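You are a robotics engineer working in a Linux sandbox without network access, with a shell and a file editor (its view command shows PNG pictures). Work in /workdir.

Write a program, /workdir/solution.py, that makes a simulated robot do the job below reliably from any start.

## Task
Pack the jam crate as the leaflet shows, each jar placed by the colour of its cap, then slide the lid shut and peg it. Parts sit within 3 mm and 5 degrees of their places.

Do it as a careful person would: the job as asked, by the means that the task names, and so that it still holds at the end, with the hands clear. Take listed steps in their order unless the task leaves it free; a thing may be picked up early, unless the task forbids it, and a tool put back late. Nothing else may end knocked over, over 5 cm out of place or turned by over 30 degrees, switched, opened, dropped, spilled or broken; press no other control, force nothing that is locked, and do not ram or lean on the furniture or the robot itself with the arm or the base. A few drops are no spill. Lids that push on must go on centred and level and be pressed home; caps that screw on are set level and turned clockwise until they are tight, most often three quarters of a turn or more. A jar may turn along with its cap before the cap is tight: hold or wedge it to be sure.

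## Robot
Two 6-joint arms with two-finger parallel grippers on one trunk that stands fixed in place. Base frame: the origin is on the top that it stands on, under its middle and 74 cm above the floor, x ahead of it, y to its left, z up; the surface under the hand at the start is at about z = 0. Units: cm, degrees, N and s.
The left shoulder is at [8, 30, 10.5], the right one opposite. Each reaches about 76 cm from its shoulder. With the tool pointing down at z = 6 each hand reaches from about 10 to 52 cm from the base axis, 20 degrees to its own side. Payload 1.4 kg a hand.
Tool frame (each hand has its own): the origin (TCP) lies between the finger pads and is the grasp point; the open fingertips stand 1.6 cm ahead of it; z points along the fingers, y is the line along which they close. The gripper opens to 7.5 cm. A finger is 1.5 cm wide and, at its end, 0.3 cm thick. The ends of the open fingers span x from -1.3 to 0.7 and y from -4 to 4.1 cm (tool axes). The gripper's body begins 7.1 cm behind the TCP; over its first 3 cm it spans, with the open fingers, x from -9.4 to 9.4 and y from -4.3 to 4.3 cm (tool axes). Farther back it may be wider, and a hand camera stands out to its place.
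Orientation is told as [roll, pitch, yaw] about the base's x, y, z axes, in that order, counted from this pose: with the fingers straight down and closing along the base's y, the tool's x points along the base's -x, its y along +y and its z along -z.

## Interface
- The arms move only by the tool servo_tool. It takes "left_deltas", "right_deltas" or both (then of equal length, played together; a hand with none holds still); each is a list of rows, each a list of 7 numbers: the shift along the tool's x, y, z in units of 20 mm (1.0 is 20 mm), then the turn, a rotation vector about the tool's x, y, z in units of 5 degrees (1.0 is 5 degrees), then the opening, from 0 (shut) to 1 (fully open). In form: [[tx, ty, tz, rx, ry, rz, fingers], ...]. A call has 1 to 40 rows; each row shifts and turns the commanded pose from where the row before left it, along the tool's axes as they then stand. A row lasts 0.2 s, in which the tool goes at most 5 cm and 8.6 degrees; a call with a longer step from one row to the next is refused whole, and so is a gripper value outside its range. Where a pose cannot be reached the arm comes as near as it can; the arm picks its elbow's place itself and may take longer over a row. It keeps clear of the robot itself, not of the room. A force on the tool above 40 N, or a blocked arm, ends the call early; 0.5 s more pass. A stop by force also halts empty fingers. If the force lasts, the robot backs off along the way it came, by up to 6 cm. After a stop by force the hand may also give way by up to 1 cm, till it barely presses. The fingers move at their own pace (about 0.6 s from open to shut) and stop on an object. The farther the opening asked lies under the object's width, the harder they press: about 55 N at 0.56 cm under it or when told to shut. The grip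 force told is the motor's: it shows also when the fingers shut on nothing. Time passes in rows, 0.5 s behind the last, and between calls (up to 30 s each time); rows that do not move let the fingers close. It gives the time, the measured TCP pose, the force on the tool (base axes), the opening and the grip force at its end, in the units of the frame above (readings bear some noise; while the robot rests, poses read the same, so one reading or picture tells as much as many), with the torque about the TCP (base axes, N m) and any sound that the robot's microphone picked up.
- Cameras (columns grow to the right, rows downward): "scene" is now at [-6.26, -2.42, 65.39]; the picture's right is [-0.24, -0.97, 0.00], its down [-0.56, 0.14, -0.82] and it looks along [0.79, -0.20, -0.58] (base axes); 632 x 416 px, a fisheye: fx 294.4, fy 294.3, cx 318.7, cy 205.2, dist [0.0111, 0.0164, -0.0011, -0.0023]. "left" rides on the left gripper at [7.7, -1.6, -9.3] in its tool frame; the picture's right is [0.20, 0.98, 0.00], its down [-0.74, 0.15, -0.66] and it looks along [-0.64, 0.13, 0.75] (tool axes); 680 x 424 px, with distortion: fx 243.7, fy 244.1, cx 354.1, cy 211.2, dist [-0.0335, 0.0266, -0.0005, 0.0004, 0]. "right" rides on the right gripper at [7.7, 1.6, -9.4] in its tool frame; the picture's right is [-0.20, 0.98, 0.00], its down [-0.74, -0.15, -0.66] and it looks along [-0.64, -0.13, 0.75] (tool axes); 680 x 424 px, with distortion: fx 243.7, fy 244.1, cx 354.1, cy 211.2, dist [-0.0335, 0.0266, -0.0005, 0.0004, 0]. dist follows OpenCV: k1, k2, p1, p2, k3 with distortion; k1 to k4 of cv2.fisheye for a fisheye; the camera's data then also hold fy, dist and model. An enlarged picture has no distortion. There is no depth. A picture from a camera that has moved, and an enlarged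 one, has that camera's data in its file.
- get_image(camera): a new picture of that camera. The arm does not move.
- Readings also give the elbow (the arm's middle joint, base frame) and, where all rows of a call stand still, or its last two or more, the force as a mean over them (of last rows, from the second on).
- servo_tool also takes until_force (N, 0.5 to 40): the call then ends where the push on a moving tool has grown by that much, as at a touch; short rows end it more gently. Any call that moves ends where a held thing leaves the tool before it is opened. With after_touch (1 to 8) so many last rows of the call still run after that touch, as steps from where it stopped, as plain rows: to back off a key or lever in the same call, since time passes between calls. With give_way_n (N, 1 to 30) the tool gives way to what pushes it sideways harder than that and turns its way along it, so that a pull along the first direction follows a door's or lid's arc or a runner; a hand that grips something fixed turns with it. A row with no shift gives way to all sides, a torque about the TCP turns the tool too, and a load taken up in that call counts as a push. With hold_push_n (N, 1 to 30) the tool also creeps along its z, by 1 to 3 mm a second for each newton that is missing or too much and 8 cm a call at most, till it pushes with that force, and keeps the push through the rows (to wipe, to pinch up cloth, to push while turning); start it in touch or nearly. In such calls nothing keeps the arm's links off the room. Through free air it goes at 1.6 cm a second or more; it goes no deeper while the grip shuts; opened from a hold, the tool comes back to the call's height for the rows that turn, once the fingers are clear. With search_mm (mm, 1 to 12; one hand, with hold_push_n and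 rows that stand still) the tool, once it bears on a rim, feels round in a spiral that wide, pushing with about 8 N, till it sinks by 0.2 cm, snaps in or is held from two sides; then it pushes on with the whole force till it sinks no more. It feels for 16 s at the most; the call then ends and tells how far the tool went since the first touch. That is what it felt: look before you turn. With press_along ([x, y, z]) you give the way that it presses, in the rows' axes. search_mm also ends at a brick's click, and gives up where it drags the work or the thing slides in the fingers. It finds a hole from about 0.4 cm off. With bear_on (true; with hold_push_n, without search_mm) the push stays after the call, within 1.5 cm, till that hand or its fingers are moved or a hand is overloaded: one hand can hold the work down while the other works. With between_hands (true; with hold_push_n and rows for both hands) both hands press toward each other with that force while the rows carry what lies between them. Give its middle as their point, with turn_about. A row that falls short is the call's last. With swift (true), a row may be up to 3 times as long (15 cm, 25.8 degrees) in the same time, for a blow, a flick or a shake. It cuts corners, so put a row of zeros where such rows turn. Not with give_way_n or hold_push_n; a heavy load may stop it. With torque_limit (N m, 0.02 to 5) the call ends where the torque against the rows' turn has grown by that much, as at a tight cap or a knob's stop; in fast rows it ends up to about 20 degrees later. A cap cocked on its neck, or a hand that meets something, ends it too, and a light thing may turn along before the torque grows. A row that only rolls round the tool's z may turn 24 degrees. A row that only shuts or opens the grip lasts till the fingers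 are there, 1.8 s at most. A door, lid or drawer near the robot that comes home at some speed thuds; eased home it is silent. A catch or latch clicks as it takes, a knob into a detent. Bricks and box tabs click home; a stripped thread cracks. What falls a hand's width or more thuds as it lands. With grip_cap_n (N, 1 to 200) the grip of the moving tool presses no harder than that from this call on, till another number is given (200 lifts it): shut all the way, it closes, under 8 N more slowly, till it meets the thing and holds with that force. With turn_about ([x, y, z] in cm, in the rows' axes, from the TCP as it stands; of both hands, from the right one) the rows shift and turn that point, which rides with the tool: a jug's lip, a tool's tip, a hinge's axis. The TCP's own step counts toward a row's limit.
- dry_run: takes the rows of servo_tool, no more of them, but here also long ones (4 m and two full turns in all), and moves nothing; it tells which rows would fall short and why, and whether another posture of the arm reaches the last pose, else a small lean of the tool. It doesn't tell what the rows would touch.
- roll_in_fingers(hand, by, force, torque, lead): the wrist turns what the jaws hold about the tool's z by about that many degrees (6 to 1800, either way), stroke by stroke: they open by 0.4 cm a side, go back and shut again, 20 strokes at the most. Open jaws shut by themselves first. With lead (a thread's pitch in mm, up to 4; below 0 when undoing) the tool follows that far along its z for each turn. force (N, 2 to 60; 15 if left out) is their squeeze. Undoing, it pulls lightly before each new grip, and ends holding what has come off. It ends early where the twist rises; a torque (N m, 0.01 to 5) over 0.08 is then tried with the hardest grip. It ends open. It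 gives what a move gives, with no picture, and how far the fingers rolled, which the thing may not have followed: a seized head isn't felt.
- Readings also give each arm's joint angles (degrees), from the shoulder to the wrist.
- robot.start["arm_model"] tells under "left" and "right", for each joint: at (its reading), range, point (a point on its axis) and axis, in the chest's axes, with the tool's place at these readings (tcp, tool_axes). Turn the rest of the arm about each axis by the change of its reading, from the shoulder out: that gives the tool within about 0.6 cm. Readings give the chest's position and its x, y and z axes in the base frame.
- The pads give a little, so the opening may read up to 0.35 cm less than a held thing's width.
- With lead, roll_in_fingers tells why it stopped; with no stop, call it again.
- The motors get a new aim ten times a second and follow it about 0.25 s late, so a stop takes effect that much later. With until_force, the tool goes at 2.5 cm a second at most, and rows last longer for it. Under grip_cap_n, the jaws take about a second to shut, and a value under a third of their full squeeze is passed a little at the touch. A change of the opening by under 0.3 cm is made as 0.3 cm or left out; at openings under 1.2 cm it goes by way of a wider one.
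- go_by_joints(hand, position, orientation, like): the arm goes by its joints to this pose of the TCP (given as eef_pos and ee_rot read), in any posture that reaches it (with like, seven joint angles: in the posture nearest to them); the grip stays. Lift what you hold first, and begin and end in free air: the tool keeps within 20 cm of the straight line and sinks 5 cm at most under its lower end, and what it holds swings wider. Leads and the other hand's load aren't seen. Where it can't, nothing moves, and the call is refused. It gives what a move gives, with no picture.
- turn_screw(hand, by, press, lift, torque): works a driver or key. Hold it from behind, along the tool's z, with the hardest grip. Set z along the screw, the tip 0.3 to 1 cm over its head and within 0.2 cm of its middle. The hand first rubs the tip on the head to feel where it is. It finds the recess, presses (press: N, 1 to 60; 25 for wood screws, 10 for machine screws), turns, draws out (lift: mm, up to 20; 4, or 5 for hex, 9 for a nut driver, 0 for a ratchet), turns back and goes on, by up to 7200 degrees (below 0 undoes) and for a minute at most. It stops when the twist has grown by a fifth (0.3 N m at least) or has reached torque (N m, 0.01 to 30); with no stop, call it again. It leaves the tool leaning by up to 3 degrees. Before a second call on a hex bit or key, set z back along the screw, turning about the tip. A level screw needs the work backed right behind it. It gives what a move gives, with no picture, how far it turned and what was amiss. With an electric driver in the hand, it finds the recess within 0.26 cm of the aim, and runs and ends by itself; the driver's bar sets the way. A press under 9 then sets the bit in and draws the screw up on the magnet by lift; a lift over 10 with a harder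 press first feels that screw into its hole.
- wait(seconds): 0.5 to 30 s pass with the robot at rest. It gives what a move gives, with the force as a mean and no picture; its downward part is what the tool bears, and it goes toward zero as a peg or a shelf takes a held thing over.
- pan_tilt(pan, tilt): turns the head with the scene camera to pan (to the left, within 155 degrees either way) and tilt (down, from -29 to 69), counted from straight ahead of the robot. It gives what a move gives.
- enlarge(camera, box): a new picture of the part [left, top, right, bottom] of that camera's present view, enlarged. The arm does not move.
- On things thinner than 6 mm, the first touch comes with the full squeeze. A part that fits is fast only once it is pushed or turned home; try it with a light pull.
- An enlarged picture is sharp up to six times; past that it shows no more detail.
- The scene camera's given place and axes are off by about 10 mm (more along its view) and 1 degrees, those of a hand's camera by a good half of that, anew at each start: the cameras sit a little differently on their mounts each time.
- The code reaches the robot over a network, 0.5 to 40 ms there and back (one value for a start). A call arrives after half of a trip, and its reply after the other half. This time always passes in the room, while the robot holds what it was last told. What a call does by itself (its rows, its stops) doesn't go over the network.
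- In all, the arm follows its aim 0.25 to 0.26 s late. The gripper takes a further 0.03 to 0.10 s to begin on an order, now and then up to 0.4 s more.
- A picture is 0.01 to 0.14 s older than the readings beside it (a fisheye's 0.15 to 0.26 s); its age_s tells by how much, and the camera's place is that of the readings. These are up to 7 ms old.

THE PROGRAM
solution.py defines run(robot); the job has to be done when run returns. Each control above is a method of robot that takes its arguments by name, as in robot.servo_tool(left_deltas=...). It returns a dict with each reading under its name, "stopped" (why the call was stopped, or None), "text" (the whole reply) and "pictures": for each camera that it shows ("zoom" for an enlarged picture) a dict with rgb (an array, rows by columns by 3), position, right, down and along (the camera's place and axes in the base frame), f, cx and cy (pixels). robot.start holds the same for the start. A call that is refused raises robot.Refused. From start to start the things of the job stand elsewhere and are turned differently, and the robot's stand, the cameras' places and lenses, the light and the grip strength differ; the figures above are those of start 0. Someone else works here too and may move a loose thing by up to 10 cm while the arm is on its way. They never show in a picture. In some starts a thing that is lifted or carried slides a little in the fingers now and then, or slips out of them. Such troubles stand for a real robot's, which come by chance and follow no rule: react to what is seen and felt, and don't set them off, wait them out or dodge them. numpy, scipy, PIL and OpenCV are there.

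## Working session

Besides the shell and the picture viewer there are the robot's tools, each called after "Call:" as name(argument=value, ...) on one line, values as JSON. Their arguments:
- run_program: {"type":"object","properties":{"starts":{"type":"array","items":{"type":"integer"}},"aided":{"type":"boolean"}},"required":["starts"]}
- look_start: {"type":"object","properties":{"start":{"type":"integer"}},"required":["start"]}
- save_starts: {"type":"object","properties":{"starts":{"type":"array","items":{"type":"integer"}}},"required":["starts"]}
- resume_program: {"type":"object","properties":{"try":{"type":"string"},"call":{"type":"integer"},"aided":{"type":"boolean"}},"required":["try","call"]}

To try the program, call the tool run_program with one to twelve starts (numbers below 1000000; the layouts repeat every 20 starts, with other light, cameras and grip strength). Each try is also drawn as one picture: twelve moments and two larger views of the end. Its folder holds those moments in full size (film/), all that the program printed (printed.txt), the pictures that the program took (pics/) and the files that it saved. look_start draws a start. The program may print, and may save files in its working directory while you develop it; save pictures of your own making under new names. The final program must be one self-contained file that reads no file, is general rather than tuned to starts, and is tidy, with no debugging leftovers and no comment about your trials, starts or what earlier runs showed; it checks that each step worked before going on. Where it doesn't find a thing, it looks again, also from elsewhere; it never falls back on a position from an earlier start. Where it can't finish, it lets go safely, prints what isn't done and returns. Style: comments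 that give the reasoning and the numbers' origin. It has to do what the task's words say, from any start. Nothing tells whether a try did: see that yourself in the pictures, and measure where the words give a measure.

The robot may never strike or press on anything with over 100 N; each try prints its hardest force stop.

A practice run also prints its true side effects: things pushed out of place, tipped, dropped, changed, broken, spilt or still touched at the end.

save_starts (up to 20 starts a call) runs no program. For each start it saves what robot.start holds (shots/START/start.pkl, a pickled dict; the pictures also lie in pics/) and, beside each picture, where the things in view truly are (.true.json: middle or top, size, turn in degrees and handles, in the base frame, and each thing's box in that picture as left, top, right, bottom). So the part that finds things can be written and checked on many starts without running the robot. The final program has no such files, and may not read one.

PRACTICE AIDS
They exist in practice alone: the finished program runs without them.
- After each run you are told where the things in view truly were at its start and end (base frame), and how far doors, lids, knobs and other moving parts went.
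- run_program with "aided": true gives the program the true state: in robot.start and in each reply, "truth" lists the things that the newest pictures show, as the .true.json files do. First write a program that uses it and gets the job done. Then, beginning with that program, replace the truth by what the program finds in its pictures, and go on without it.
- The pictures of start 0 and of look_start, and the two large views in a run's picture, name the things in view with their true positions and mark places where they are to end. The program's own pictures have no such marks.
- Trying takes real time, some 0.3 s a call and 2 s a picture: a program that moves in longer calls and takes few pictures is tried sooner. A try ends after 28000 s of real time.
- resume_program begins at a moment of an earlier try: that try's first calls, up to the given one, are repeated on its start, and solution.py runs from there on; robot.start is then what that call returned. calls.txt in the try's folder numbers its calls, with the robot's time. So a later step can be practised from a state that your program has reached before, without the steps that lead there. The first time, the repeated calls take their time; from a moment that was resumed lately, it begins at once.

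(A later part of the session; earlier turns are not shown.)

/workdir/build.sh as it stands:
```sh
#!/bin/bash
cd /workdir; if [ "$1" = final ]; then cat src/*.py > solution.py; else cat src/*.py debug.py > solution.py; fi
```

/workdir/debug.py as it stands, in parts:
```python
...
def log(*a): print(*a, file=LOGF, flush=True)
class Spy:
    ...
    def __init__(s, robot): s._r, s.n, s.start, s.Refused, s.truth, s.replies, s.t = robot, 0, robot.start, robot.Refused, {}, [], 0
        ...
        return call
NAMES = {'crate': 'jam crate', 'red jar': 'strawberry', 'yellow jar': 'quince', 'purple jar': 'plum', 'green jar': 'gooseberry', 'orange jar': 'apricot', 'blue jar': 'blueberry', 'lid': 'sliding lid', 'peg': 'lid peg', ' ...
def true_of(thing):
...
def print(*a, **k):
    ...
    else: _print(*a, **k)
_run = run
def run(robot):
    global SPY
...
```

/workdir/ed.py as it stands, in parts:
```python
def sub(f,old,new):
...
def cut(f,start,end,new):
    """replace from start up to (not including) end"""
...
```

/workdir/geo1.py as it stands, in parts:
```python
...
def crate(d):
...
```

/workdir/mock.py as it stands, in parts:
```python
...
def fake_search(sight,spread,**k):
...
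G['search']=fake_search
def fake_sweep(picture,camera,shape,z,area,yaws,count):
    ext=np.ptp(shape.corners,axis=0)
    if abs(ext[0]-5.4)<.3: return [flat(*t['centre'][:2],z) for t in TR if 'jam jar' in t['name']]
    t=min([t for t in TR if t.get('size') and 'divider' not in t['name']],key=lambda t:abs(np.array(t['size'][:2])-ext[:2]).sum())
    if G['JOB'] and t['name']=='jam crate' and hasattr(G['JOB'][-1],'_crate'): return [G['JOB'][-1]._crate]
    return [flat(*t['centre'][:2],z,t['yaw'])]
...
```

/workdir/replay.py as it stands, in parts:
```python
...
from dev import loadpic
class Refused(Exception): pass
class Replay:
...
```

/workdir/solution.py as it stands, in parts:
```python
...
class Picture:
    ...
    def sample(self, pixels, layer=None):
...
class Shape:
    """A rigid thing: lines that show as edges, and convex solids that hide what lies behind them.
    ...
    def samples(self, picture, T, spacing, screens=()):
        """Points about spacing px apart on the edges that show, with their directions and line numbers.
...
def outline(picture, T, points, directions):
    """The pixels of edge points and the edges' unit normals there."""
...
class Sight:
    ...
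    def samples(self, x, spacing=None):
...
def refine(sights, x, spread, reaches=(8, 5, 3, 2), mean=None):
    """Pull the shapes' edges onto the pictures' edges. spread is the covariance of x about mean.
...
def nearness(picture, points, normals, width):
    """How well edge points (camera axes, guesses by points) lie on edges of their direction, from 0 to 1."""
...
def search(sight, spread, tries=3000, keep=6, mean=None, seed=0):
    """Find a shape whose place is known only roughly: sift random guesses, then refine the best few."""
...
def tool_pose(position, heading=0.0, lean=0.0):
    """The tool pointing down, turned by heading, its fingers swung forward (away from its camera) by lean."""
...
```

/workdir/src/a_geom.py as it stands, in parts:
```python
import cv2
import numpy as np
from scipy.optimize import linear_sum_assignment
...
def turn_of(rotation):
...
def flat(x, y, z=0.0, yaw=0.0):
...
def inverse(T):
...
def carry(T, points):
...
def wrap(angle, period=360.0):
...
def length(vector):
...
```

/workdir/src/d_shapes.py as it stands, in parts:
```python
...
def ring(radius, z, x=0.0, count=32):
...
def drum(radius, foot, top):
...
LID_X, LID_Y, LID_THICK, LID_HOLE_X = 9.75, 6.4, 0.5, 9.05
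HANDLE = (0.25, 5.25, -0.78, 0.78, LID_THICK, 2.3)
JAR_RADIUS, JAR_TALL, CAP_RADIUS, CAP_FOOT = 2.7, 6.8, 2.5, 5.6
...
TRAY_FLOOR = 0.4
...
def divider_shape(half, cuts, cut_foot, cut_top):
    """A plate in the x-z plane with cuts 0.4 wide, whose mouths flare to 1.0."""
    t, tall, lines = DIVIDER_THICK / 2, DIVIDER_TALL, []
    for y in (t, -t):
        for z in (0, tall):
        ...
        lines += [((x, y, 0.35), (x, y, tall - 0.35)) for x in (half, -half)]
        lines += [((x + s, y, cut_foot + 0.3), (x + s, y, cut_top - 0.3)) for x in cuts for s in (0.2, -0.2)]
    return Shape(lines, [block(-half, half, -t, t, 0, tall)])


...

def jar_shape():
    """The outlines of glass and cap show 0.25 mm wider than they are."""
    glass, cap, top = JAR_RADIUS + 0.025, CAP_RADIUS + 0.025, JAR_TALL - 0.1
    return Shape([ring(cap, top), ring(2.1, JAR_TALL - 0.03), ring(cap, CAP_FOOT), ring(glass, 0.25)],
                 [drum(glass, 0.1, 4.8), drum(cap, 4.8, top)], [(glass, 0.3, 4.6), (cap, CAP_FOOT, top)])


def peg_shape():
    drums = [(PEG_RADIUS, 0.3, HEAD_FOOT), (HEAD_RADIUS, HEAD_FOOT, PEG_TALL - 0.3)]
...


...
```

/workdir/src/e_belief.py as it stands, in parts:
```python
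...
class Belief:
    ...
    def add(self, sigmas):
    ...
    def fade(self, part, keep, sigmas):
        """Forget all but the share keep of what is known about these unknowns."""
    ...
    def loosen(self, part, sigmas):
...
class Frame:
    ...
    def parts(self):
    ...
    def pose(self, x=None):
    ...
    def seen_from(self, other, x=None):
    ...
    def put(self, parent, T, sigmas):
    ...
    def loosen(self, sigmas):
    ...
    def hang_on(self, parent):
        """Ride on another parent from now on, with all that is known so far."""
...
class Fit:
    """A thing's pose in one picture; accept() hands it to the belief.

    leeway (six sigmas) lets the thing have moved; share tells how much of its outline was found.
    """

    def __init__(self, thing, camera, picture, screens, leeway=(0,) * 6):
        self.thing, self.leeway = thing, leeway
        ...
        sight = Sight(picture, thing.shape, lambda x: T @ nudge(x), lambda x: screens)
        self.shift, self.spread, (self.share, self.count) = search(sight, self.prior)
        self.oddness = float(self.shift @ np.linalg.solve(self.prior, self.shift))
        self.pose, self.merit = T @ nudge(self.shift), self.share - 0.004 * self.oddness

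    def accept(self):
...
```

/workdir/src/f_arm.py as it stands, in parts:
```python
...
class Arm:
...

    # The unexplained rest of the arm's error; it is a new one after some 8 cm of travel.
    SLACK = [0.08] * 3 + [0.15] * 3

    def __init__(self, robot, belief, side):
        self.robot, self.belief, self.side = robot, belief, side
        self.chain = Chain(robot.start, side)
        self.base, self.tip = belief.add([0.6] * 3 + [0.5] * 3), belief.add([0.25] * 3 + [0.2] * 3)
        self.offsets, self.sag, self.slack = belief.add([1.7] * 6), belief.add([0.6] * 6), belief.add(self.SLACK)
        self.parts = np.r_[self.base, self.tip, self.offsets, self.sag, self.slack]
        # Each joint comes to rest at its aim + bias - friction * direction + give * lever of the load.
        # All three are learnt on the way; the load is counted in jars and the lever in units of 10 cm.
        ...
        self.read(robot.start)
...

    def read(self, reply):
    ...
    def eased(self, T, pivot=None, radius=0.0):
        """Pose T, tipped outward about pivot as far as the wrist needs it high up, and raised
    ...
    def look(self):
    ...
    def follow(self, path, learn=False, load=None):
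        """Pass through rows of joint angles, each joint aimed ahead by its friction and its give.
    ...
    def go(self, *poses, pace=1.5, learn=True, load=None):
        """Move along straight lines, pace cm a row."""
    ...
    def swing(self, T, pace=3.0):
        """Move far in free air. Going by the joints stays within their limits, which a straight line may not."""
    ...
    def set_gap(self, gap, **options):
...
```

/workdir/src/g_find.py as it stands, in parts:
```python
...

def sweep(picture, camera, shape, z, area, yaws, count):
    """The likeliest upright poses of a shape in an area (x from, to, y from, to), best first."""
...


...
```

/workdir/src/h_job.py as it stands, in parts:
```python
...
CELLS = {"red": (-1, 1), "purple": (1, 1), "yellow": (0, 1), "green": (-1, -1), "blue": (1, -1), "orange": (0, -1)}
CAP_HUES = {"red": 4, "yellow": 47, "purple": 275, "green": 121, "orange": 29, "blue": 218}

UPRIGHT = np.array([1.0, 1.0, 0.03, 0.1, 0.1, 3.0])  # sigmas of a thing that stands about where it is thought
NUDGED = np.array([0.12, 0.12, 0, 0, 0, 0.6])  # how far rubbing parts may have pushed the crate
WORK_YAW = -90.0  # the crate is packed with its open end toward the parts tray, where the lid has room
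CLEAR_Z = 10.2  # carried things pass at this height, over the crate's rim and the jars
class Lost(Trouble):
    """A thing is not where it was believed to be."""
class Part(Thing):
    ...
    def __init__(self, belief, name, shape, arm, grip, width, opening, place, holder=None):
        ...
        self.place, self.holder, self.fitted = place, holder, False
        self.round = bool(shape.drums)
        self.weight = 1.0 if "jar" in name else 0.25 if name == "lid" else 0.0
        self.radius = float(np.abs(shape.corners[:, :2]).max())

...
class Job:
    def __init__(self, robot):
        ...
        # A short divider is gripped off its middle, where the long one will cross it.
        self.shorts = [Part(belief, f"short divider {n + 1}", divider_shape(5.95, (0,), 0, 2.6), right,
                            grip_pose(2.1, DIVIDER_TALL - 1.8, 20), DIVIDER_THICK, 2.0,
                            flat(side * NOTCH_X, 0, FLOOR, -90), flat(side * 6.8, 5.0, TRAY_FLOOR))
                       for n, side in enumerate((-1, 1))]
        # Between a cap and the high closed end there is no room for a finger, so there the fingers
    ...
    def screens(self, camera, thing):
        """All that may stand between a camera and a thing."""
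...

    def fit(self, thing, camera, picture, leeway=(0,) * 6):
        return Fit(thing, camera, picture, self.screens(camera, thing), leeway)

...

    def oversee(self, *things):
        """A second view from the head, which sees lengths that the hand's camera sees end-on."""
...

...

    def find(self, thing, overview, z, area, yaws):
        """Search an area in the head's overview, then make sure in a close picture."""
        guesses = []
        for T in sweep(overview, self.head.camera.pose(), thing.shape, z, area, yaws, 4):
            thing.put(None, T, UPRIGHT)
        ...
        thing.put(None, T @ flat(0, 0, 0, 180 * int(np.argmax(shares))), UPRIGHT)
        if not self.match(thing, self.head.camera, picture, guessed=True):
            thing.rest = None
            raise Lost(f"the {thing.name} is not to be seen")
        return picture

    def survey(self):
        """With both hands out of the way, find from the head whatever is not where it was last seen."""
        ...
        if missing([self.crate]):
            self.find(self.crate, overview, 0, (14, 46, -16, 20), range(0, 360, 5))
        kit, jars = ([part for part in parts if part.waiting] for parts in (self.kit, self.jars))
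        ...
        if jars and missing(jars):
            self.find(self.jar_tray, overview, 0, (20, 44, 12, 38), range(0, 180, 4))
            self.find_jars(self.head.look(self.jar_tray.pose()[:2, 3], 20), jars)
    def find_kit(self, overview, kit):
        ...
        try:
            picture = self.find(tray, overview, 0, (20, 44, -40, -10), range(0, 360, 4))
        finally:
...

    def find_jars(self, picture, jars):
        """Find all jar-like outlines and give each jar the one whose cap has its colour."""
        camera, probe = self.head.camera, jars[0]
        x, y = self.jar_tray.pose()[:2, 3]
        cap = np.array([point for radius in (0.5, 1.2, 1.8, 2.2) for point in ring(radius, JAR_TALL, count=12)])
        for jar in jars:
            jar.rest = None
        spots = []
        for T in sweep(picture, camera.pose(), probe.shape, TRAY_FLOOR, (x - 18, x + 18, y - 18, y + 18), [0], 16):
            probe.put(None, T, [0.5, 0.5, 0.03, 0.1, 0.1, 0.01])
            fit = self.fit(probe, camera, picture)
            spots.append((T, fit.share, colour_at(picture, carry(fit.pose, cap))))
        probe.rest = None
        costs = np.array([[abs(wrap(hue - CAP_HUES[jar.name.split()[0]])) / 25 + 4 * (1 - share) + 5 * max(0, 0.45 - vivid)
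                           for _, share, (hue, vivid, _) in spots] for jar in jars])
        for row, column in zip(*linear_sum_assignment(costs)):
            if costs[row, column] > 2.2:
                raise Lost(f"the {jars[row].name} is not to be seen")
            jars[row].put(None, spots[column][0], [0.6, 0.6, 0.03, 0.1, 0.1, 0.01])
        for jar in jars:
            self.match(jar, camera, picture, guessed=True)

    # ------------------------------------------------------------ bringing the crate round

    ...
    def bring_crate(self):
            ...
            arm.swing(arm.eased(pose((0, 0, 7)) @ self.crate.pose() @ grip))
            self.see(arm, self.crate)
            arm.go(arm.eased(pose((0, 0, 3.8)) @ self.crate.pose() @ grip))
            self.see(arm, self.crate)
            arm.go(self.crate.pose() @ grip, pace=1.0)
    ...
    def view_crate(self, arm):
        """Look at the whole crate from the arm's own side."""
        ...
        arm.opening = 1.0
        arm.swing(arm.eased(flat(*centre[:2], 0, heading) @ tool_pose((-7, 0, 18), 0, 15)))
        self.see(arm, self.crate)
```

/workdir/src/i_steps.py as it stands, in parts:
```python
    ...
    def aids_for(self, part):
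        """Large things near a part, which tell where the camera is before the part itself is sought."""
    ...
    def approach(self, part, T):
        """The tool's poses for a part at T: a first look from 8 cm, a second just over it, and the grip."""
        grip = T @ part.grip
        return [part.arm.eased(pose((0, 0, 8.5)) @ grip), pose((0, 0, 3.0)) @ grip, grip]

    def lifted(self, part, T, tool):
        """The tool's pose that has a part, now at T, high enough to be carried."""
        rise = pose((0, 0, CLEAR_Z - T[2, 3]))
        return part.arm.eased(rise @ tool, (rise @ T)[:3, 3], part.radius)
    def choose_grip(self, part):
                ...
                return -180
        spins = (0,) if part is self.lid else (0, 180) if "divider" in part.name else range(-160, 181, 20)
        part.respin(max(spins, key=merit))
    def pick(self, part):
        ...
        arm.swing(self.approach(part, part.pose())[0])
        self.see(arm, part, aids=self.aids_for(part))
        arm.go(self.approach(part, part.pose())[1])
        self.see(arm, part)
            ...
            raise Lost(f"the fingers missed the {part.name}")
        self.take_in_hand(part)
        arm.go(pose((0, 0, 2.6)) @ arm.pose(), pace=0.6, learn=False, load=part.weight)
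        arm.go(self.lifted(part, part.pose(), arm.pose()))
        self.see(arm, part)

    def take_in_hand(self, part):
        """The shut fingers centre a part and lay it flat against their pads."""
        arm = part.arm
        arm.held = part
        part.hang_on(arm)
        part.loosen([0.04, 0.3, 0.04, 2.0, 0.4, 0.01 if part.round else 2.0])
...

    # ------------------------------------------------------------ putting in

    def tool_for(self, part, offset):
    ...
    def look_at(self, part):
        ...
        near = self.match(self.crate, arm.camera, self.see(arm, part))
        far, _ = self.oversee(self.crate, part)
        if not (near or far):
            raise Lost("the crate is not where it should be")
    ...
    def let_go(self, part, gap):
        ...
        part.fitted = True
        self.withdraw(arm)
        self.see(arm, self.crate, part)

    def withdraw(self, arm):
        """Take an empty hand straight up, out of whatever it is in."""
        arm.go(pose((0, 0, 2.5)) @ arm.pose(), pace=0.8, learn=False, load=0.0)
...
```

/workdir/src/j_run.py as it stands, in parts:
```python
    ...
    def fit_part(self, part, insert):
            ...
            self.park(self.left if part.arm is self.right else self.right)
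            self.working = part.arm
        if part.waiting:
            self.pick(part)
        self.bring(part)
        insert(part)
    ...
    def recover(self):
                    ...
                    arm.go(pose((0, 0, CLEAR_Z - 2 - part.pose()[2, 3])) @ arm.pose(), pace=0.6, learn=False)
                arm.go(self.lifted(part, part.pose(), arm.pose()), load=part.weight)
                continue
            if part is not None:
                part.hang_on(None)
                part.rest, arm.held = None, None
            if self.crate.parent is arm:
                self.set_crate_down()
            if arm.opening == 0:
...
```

```bash
cd /workdir && python3 - <<'E'
from ed import *
sub('src/d_shapes.py','HANDLE = (0.25, 5.25, -0.78, 0.78, LID_THICK, 2.3)','HANDLE = (0.33, 5.27, -0.76, 0.76, LID_THICK, 2.25)')
sub('src/d_shapes.py','for x in cuts for s in (0.2, -0.2)]','for x in cuts for s in (0.16, -0.16)]')
cut('src/d_shapes.py','def jar_shape','def peg_shape','''def jar_shape():
    """Its edges are rounded, and they show about 0.3 mm wider than they are."""
    glass, cap, top = JAR_RADIUS + 0.03, CAP_RADIUS + 0.02, JAR_TALL - 0.16
    return Shape([ring(cap, top), ring(2.1, JAR_TALL), ring(cap, CAP_FOOT + 0.04), ring(glass, 0.35)],
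                 [drum(glass, 0.05, 4.8), drum(cap, 4.8, top)], [(glass, 0.35, 4.6), (cap, CAP_FOOT, top)])


''')
# Fit: local option
sub('src/e_belief.py','''    def __init__(self, thing, camera, picture, screens, leeway=(0,) * 6):''','''    def __init__(self, thing, camera, picture, screens, leeway=(0,) * 6, near=False):''')
sub('src/e_belief.py','''        self.shift, self.spread, (self.share, self.count) = search(sight, self.prior)
''','''        if near:
            self.shift, self.spread, ((self.share, self.count),) = refine([sight], np.zeros(6), self.prior)
        else:
            self.shift, self.spread, (self.share, self.count) = search(sight, self.prior)
''')
sub('src/e_belief.py','''    leeway (six sigmas) lets the thing have moved; share tells how much of its outline was found.''','''    leeway (six sigmas) lets the thing have moved; with near it is sought within a few px only.
    share tells how much of its outline was found, oddness how far that was from what was believed.''')
# arm reset
sub('src/f_arm.py','''        self.base, self.tip = belief.add([0.6] * 3 + [0.5] * 3), belief.add([0.25] * 3 + [0.2] * 3)
        self.offsets, self.sag, self.slack = belief.add([1.7] * 6), belief.add([0.6] * 6), belief.add(self.SLACK)
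        self.parts = np.r_[self.base, self.tip, self.offsets, self.sag, self.slack]
''','''        self.parts = belief.add(self.ERRORS)
        self.base, self.tip, self.offsets, self.sag, self.slack = self.parts.reshape(5, 6)
''')
sub('src/f_arm.py','''    SLACK = [0.08] * 3 + [0.15] * 3
''','''    SLACK = [0.08] * 3 + [0.15] * 3
    # Sigmas of the arm's foot, of its hand, of the joints' zeros and of their bending; they add up to some degrees.
    ERRORS = [0.6] * 3 + [0.5] * 3 + [0.25] * 3 + [0.2] * 3 + [1.7] * 6 + [0.6] * 6 + SLACK
''')
cut('src/g_find.py','def sweep(',None,'''def sweep(picture, camera, shape, poses, area, count, paint=None):
    """The likeliest places of a shape in an area (x from, to, y from, to), best first.

    poses are its possible ones at the origin. paint is a layer of the picture, from 0 to 1,
    and points of the shape that should fall on it.
    """
    back, found = inverse(camera), []
    # Within a tile of 12 cm the same edges stay in view; steps of 0.6 cm are about 3 px.
    steps = np.arange(-6, 6.1, 0.6)
    shifts = np.array([(x, y, 0) for x in steps for y in steps])
    slides = (shifts @ back[:3, :3].T)[:, None]
    middles = [np.linspace(low + 6, high - 6, max(1, int(np.ceil((high - low) / 12))))
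               for low, high in (area[:2], area[2:])]
    for x, y, rest in product(*middles, poses):
        T = back @ flat(x, y) @ rest
        points, directions, _ = shape.samples(picture, T, 3)
        if len(points) < 12:
            continue
        thin = slice(None, None, 1 + len(points) // 110)
        _, normals = outline(picture, T, points[thin], directions[thin])
        marks = nearness(picture, carry(T, points[thin]) + slides, normals, 2.5)
        if paint is not None:
            marks += 0.4 * picture.sample(picture.pixels(carry(T, paint[1]) + slides), paint[0]).mean(1)
        grid = marks.reshape(len(steps), -1).astype(np.float32)
        peaks = np.flatnonzero((grid == cv2.dilate(grid, np.ones((3, 3)))).ravel())
        found += [(marks[i], pose(shifts[i]) @ flat(x, y) @ rest) for i in peaks[np.argsort(-marks[peaks])[:4]]]
    best = []
    for _, T in sorted(found, key=lambda entry: -entry[0]):
        if all(length(T[:3, 3] - B[:3, 3]) > 1.5 or length(turn_of(inverse(B) @ T)) > 12 for B in best):
            best.append(T)
            if len(best) == count:
                break
    return best


# The caps' hues in degrees, and the part of a cap that shows its colour.
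CAP_HUES = {"red": 4, "orange": 29, "yellow": 47, "green": 121, "blue": 218, "purple": 275}
CAP_DISC = np.array([point for radius in (0.5, 1.2, 1.8) for point in ring(radius, JAR_TALL, count=12)])


def coloured(picture, colour):
    """A layer that is 1 where a pixel is vivid and nearer to this cap's hue than to any other's."""
    hue, vivid, _ = cv2.split(cv2.cvtColor(picture.rgb.astype(np.float32) / 255, cv2.COLOR_RGB2HSV))
    gaps = {name: np.abs(wrap(hue - middle)) for name, middle in CAP_HUES.items()}
    own = gaps[colour] <= np.minimum(np.min(list(gaps.values()), axis=0), 35)
    return (own * np.clip((vivid - 0.25) / 0.2, 0, 1)).astype(np.float32)
''')
sub('src/a_geom.py','import cv2\n','from itertools import product\n\nimport cv2\n')
sub('src/h_job.py','''CAP_HUES = {"red": 4, "yellow": 47, "purple": 275, "green": 121, "orange": 29, "blue": 218}
''','')
sub('src/h_job.py','''WORK_YAW =''','''SLID = np.array([0.4, 0.02, 0.5, 0.5, 7, 0.3])  # how a part may slide and turn between the pads
WORK_YAW =''')
sub('src/h_job.py','''        self.round = bool(shape.drums)
        self.weight = 1.0 if "jar" in name else 0.25 if name == "lid" else 0.0
''','''        self.round, self.kind, self.source = bool(shape.drums), name.split()[-1], None
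        self.weight = {"jar": 1.0, "lid": 0.25}.get(self.kind, 0.0)
''')
sub('src/h_job.py','''f"short divider {n + 1}", divider_shape''','''f"{n} short divider", divider_shape''')
sub('src/h_job.py','''for n, side in enumerate((-1, 1))]''','''for n, side in (("first", -1), ("second", 1))]''')
cut('src/h_job.py','    def fit(self','    def oversee','''    def fit(self, thing, camera, picture, **options):
        return Fit(thing, camera, picture, self.screens(camera, thing), **options)

    def match(self, thing, camera, picture):
        """Correct the belief by how a thing shows in a picture: True if seen, False if missing, None if hidden.

        Clutter alone gives a share of about 0.5, the thing itself 0.7 to 1. That a thing has moved is
        believed only where nothing else can pass for it: in the fingers, or if it is the crate.
        """
        fit = self.fit(thing, camera, picture)
        if fit.count < 12:
            return None
        leeway = SLID if thing.parent is camera.parent else 6 * NUDGED if thing is self.crate and fit.count > 150 else None
        if leeway is not None and (fit.share < 0.9 or fit.oddness > 15):
            moved = self.fit(thing, camera, picture, leeway=leeway)
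            if moved.count > 0.7 * fit.count and moved.merit > max(fit.merit + 0.05, 0.7):
                fit = moved
        if fit.share < (0.74 if thing is self.crate else 0.65) or fit.oddness > 40:
            return False if fit.count > 60 else None
        fit.accept()
        return True

    def locate(self, thing, camera, picture, **options):
        """Like match, for a thing whose place was only guessed; so the picture says nothing of the camera's."""
        fit = self.fit(thing, camera, picture, **options)
        if fit.count < 12 or fit.share < 0.7:
            thing.rest = None
            raise Lost(f"the {thing.name} is not to be seen")
        thing.loosen([30, 30, 0, 0, 0, 0 if thing.shape.drums else 60])
        fit.accept()

    def see(self, arm, *needed, aids=()):
        """Take a picture with a hand's camera; aids are further things that help to place that camera."""
        picture = arm.look()
        for thing in aids:
            self.match(thing, arm.camera, picture)
        for thing in needed:
            if not self.match(thing, arm.camera, picture):
                raise Lost(f"the {thing.name} is not where it should be")
        return picture

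    def cap_share(self, jar, camera, picture):
        """How much of the place where a jar's cap should show has that cap's colour."""
        pixels = picture.pixels(carry(jar.seen_from(camera), CAP_DISC))
        return float(picture.sample(pixels[None], coloured(picture, jar.name.split()[0])).mean())

''')
sub('src/h_job.py','sweep(overview, self.head.camera.pose(), thing.shape, z, area, yaws, 4)','sweep(overview, self.head.camera.pose(), thing.shape, [flat(0, 0, 0, yaw) for yaw in yaws], area, 4)')
sub('src/h_job.py','def find(self, thing, overview, z, area, yaws)','def find(self, thing, overview, area, yaws)')
sub('src/h_job.py','''        if not self.match(thing, self.head.camera, picture, guessed=True):
            thing.rest = None
            raise Lost(f"the {thing.name} is not to be seen")
''','''        self.locate(thing, self.head.camera, picture)
''')
sub('src/h_job.py','overview, 0, (14,','overview, (14,')
sub('src/h_job.py','overview, 0, (20, 44, 12','overview, (20, 44, 12')
sub('src/h_job.py','overview, 0, (20, 44, -40','overview, (20, 44, -40')
cut('src/h_job.py','    def find_jars','    # ------------------------------------------------------------ bringing','''    def find_jars(self, picture, jars):
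        """Find each jar by its outline and its cap's colour; it stands on the tray or beside it."""
        camera, tray = self.head.camera, self.jar_tray
        x, y = tray.pose()[:2, 3]
        for jar in jars:
            jar.rest = None
        for jar in jars:
            spots = []
            for T in sweep(picture, camera.pose(), jar.shape, [flat(0, 0, TRAY_FLOOR)], (x - 18, x + 18, y - 18, y + 18), 3,
                           (coloured(picture, jar.name.split()[0]), CAP_DISC)):
                jar.put(None, T, [0.5, 0.5, 0.2, 0.1, 0.1, 0.01])
                share = self.fit(jar, camera, picture, near=True).share
                spots.append((share * (self.cap_share(jar, camera, picture) > 0.5), T))
            share, T = max(spots, key=lambda spot: spot[0])
            on_tray = all(np.abs(carry(inverse(tray.pose()), T[:3, 3])[:2]) < tray.shape.corners.max(0)[:2])
            jar.put(None, flat(*T[:2, 3], TRAY_FLOOR * on_tray), [0.5, 0.5, 0.03, 0.1, 0.1, 0.01])
            if share < 0.7:
                jar.rest = None
                raise Lost(f"the {jar.name} is not to be seen")
            self.locate(jar, camera, picture, near=True)

''')
sub('src/h_job.py','''        arm.swing(arm.eased(flat(*centre[:2], 0, heading) @ tool_pose((-7, 0, 18), 0, 15)))
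        self.see(arm, self.crate)''','''        arm.swing(arm.eased(flat(*centre[:2], 0, heading) @ tool_pose((-7, 0, 18), 0, 15)))
        # Had the crate been moved, the hand's picture alone would pass that off as an error of the arm.
        if self.oversee(self.crate) == [False]:
            raise Lost("the crate is not where it should be")
        self.see(arm, self.crate)''')
sub('src/h_job.py','''            self.see(arm, self.crate)
            self.view_crate(arm)
''','''            self.see(arm, self.crate)
''')
# steps
sub('src/i_steps.py','''        """The tool's poses for a part at T: a first look from 8 cm, a second just over it, and the grip."""
        grip = T @ part.grip
        return [part.arm.eased(pose((0, 0, 8.5)) @ grip), pose((0, 0, 3.0)) @ grip, grip]''','''        """The tool's poses for a part at T: a first look from 8 cm, a second just over it, and the grip.

        A divider is hard to tell from other lines when it is seen on edge, so the first look is from its side.
        """
        grip = T @ part.grip
        aside = 4.5 * np.sign(T[:2, 1] @ (part.arm.chain.foot - T[:2, 3])) * T[:3, 1] * (part.kind == "divider")
        return [part.arm.eased(pose(aside + [0, 0, 8.5]) @ grip), pose((0, 0, 3.0)) @ grip, grip]''')
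sub('src/i_steps.py','''if "divider" in part.name else''','''if part.kind == "divider" else''')
sub('src/i_steps.py','''        self.see(arm, part, aids=self.aids_for(part))
''','''        picture = self.see(arm, part, aids=self.aids_for(part))
        if part.kind == "jar" and self.cap_share(part, arm.camera, picture) < 0.4:
            part.rest = None
            raise Lost(f"the jar under the hand is not the {part.name}")
''')
sub('src/i_steps.py','''        self.take_in_hand(part)
        arm.go(pose((0, 0, 2.6)) @ arm.pose(), pace=0.6, learn=False, load=part.weight)
''','''        self.take_in_hand(part)
        free = pose((0, 0, 2.6)) @ arm.pose()
        arm.go(free, pace=0.6, learn=False, load=part.weight)
        # The soft arm stays well behind if more than the part hangs on it.
        if not part.gripped or length((free - arm.pose())[:3, 3]) > 0.8:
            self.put_back(part)
            raise Lost(f"the {part.name} does not come free")
''')
sub('src/i_steps.py','''        arm.held = part
''','''        arm.held, part.source = part, part.pose()
''')
sub('src/i_steps.py','''    # ------------------------------------------------------------ putting in
''','''    def put_back(self, part):
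        """Set a held part down where it was taken from."""
        arm = part.arm
        tool = part.source @ inverse(part.seen_from(arm))
        if length((tool - arm.pose())[:2, 3]) > 3:
            arm.swing(self.lifted(part, part.source, tool), pace=2.2)
        arm.go(pose((0, 0, 2.6)) @ tool, tool, pace=0.6, learn=False)
        arm.follow([arm.angles] * 3, load=0.0)
        arm.set_gap(part.opening)
        arm.held, part.parent, part.rest = None, None, None
        self.withdraw(arm)

    # ------------------------------------------------------------ putting in
''')
sub('src/i_steps.py','''        far, _ = self.oversee(self.crate, part)
        if not (near or far):''','''        # The gripper hides the small parts from the head.
        far = self.oversee(self.crate, *[part] * (part in (self.long, self.lid)))[0]
        if near is False or far is False or not (near or far):''')
sub('src/j_run.py','''            self.working = part.arm
''','''            self.working = part.arm
            if part.waiting:
                self.view_crate(part.arm)
''')
sub('src/j_run.py','''                arm.go(self.lifted(part, part.pose(), arm.pose()), load=part.weight)
                continue
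            if part is not None:
                part.hang_on(None)
                part.rest, arm.held = None, None
''','''                arm.go(self.lifted(part, part.pose(), arm.pose()), load=part.weight)
                if self.match(part, arm.camera, arm.look()):
                    continue
                self.put_back(part)
            elif part is not None:
                arm.held, part.parent, part.rest = None, None, None
''')
sub('src/j_run.py','''                self.withdraw(arm)

''','''                self.withdraw(arm)
            # What was learnt about this arm may rest on a thing that had been moved.
            self.belief.fade(arm.parts, 0.0, arm.ERRORS)

''')
sub('debug.py',"'short divider 1': 'short div', 'short divider 2': 'short div'","'first short divider': 'short div', 'second short divider': 'short div'")
sub('debug.py',"_run = run\n","""_cs = Job.cap_share
def _c(self, jar, *a): r = _cs(self, jar, *a); log(SPY.n, 'cap', jar.name, round(r, 2)); return r
Job.cap_share = _c
_run = run
""")
cut('mock.py','def fake_sweep','class Refused','''def fake_refine(sights,x,spread,*a,**k):
    x,c,s=fake_search(sights[0],spread); return x,c,(s,)
G['refine']=fake_refine
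JAM=dict(red='strawberry',yellow='quince',purple='plum',green='gooseberry',orange='apricot',blue='blueberry')
G['coloured']=lambda picture,colour: colour
G['Job'].cap_share=lambda *a: 1.0
def fake_sweep(picture,camera,shape,poses,area,count,paint=None):
    ext=np.ptp(shape.corners,axis=0)
    if paint: return [flat(*t['centre'][:2],.4) for t in TR if JAM[paint[0]] in t['name']]
    t=min([t for t in TR if t.get('size') and 'divider' not in t['name']],key=lambda t:abs(np.array(t['size'][:2])-ext[:2]).sum())
    return [flat(*t['centre'][:2],0,t['yaw'])]
G['sweep']=fake_sweep
''')
E
sed -i 's/^from scipy.optimize import linear_sum_assignment\n//; /linear_sum_assignment/d' src/a_geom.py
./build.sh; python3 mock.py 3 16 & python3 mock.py 18 0; wait
cat > t2.py <<'E'
# survey on the recorded survey pictures of each try, with the present code
import sys,glob,os
from replay import *
G={}; os.makedirs('/tmp/t2',exist_ok=True); src=open('solution.py').read(); os.chdir('/tmp/t2'); exec(src,G)
for d in sorted(sum([glob.glob(f'/workdir/runs/{r}*') for r in sys.argv[1:]],[])):
    r=Replay(d); G['SPY']=S=G['Spy'](r); G['JOB'].clear(); j=G['Job'](S); caps=[]
    G['Job'].cap_share=lambda s,*a: caps.append(G['_cs'](s,*a)) or caps[-1]
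    try: j.survey()
    except G['Trouble'] as e: print(e); continue
    print(d[-8:],np.array([G['true_of'](p)[1][:2]-G['true_of'](p)[0]['centre'][:2] for p in j.jars]).std(0).round(2),np.array(caps).reshape(6,3).round(1).tolist())
E
python3 t2.py 017 018
```

```text
layout 18 robot time 385 calls 210 pics 157 cpu 16
layout 0 robot time 386 calls 210 pics 157 cpu 16
layout 3 robot time 395 calls 210 pics 157 cpu 16
layout 16 robot time 421 calls 220 pics 162 cpu 17
7_start1 [0.02 0.02] [[1.0, 0.9, 0.0], [1.0, 0.0, 0.0], [1.0, 0.0, 1.0], [1.0, 0.0, 1.0], [1.0, 0.0, 0.0], [1.0, 0.0, 0.0]]
7_start2 [0.03 0.04] [[1.0, 1.0, 0.0], [1.0, 0.0, 0.0], [1.0, 0.0, 0.0], [1.0, 0.0, 0.0], [1.0, 0.0, 0.0], [1.0, 0.0, 1.0]]
7_start5 [0.08 0.14] [[1.0, 0.9, 0.0], [1.0, 0.0, 0.9], [1.0, 0.6, 0.0], [1.0, 0.0, 0.0], [1.0, 0.0, 0.0], [1.0, 0.0, 1.0]]
7_start7 [0.02 0.01] [[1.0, 1.0, 0.0], [1.0, 0.0, 0.0], [1.0, 0.0, 0.9], [1.0, 0.0, 0.0], [1.0, 0.0, 0.7], [1.0, 0.9, 0.0]]
8_start0 [0.05 0.06] [[1.0, 0.9, 0.0], [1.0, 0.0, 0.6], [1.0, 0.6, 0.7], [1.0, 0.0, 0.5], [1.0, 0.0, 0.0], [1.0, 1.0, 1.0]]
the yellow jar is not to be seen
the jar tray is not to be seen
8_start6 [0.02 0.02] [[1.0, 1.0, 0.0], [1.0, 0.0, 0.7], [1.0, 0.9, 0.0], [1.0, 0.0, 0.0], [1.0, 0.0, 0.6], [1.0, 1.0, 1.0]]
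the jar tray is not to be seen
8_start9 [0.05 0.04] [[1.0, 1.0, 0.0], [1.0, 0.0, 0.7], [1.0, 0.0, 0.0], [1.0, 0.0, 0.0], [1.0, 0.0, 0.0], [1.0, 0.0, 0.8]]
```

```bash
cd /workdir && ls && wc -l src/*.py && cat build.sh
```

```text
F.pkl
F2.pkl
build.sh
col.py
debug.py
dev.py
dimfit.py
dims.py
dims2.py
e1.py
e2.py
e3.py
e4.py
e5.py
ed.py
ev.sh
exp_base.py
exp_base2.py
f1.py
f2.py
fits.pkl
g.pkl
g2.pkl
geo1.py
geo10.py
geo11.py
geo2.py
geo3.py
geo4.py
geo5.py
geo6.py
geo7.py
geo8.py
geo9.py
jst.py
k1.py
kin.py
lg.sh
m.png
m0.png
m12.png
m16.png
m2.png
m4.png
m8.png
mock.py
mont.py
old
ovs.py
pics
replay.py
rs.sh
runs
shots
sol018.py
solution.py
src
start0
t1.py
t2.py
tl.py
tr.py
truth.txt
viz.py
   59 src/a_geom.py
  275 src/b_vision.py
   70 src/c_kin.py
  136 src/d_shapes.py
  155 src/e_belief.py
  200 src/f_arm.py
   77 src/g_find.py
  300 src/h_job.py
  263 src/i_steps.py
   65 src/j_run.py
 1600 total
#!/bin/bash
cd /workdir; if [ "$1" = final ]; then cat src/*.py > solution.py; else cat src/*.py debug.py > solution.py; fi
```

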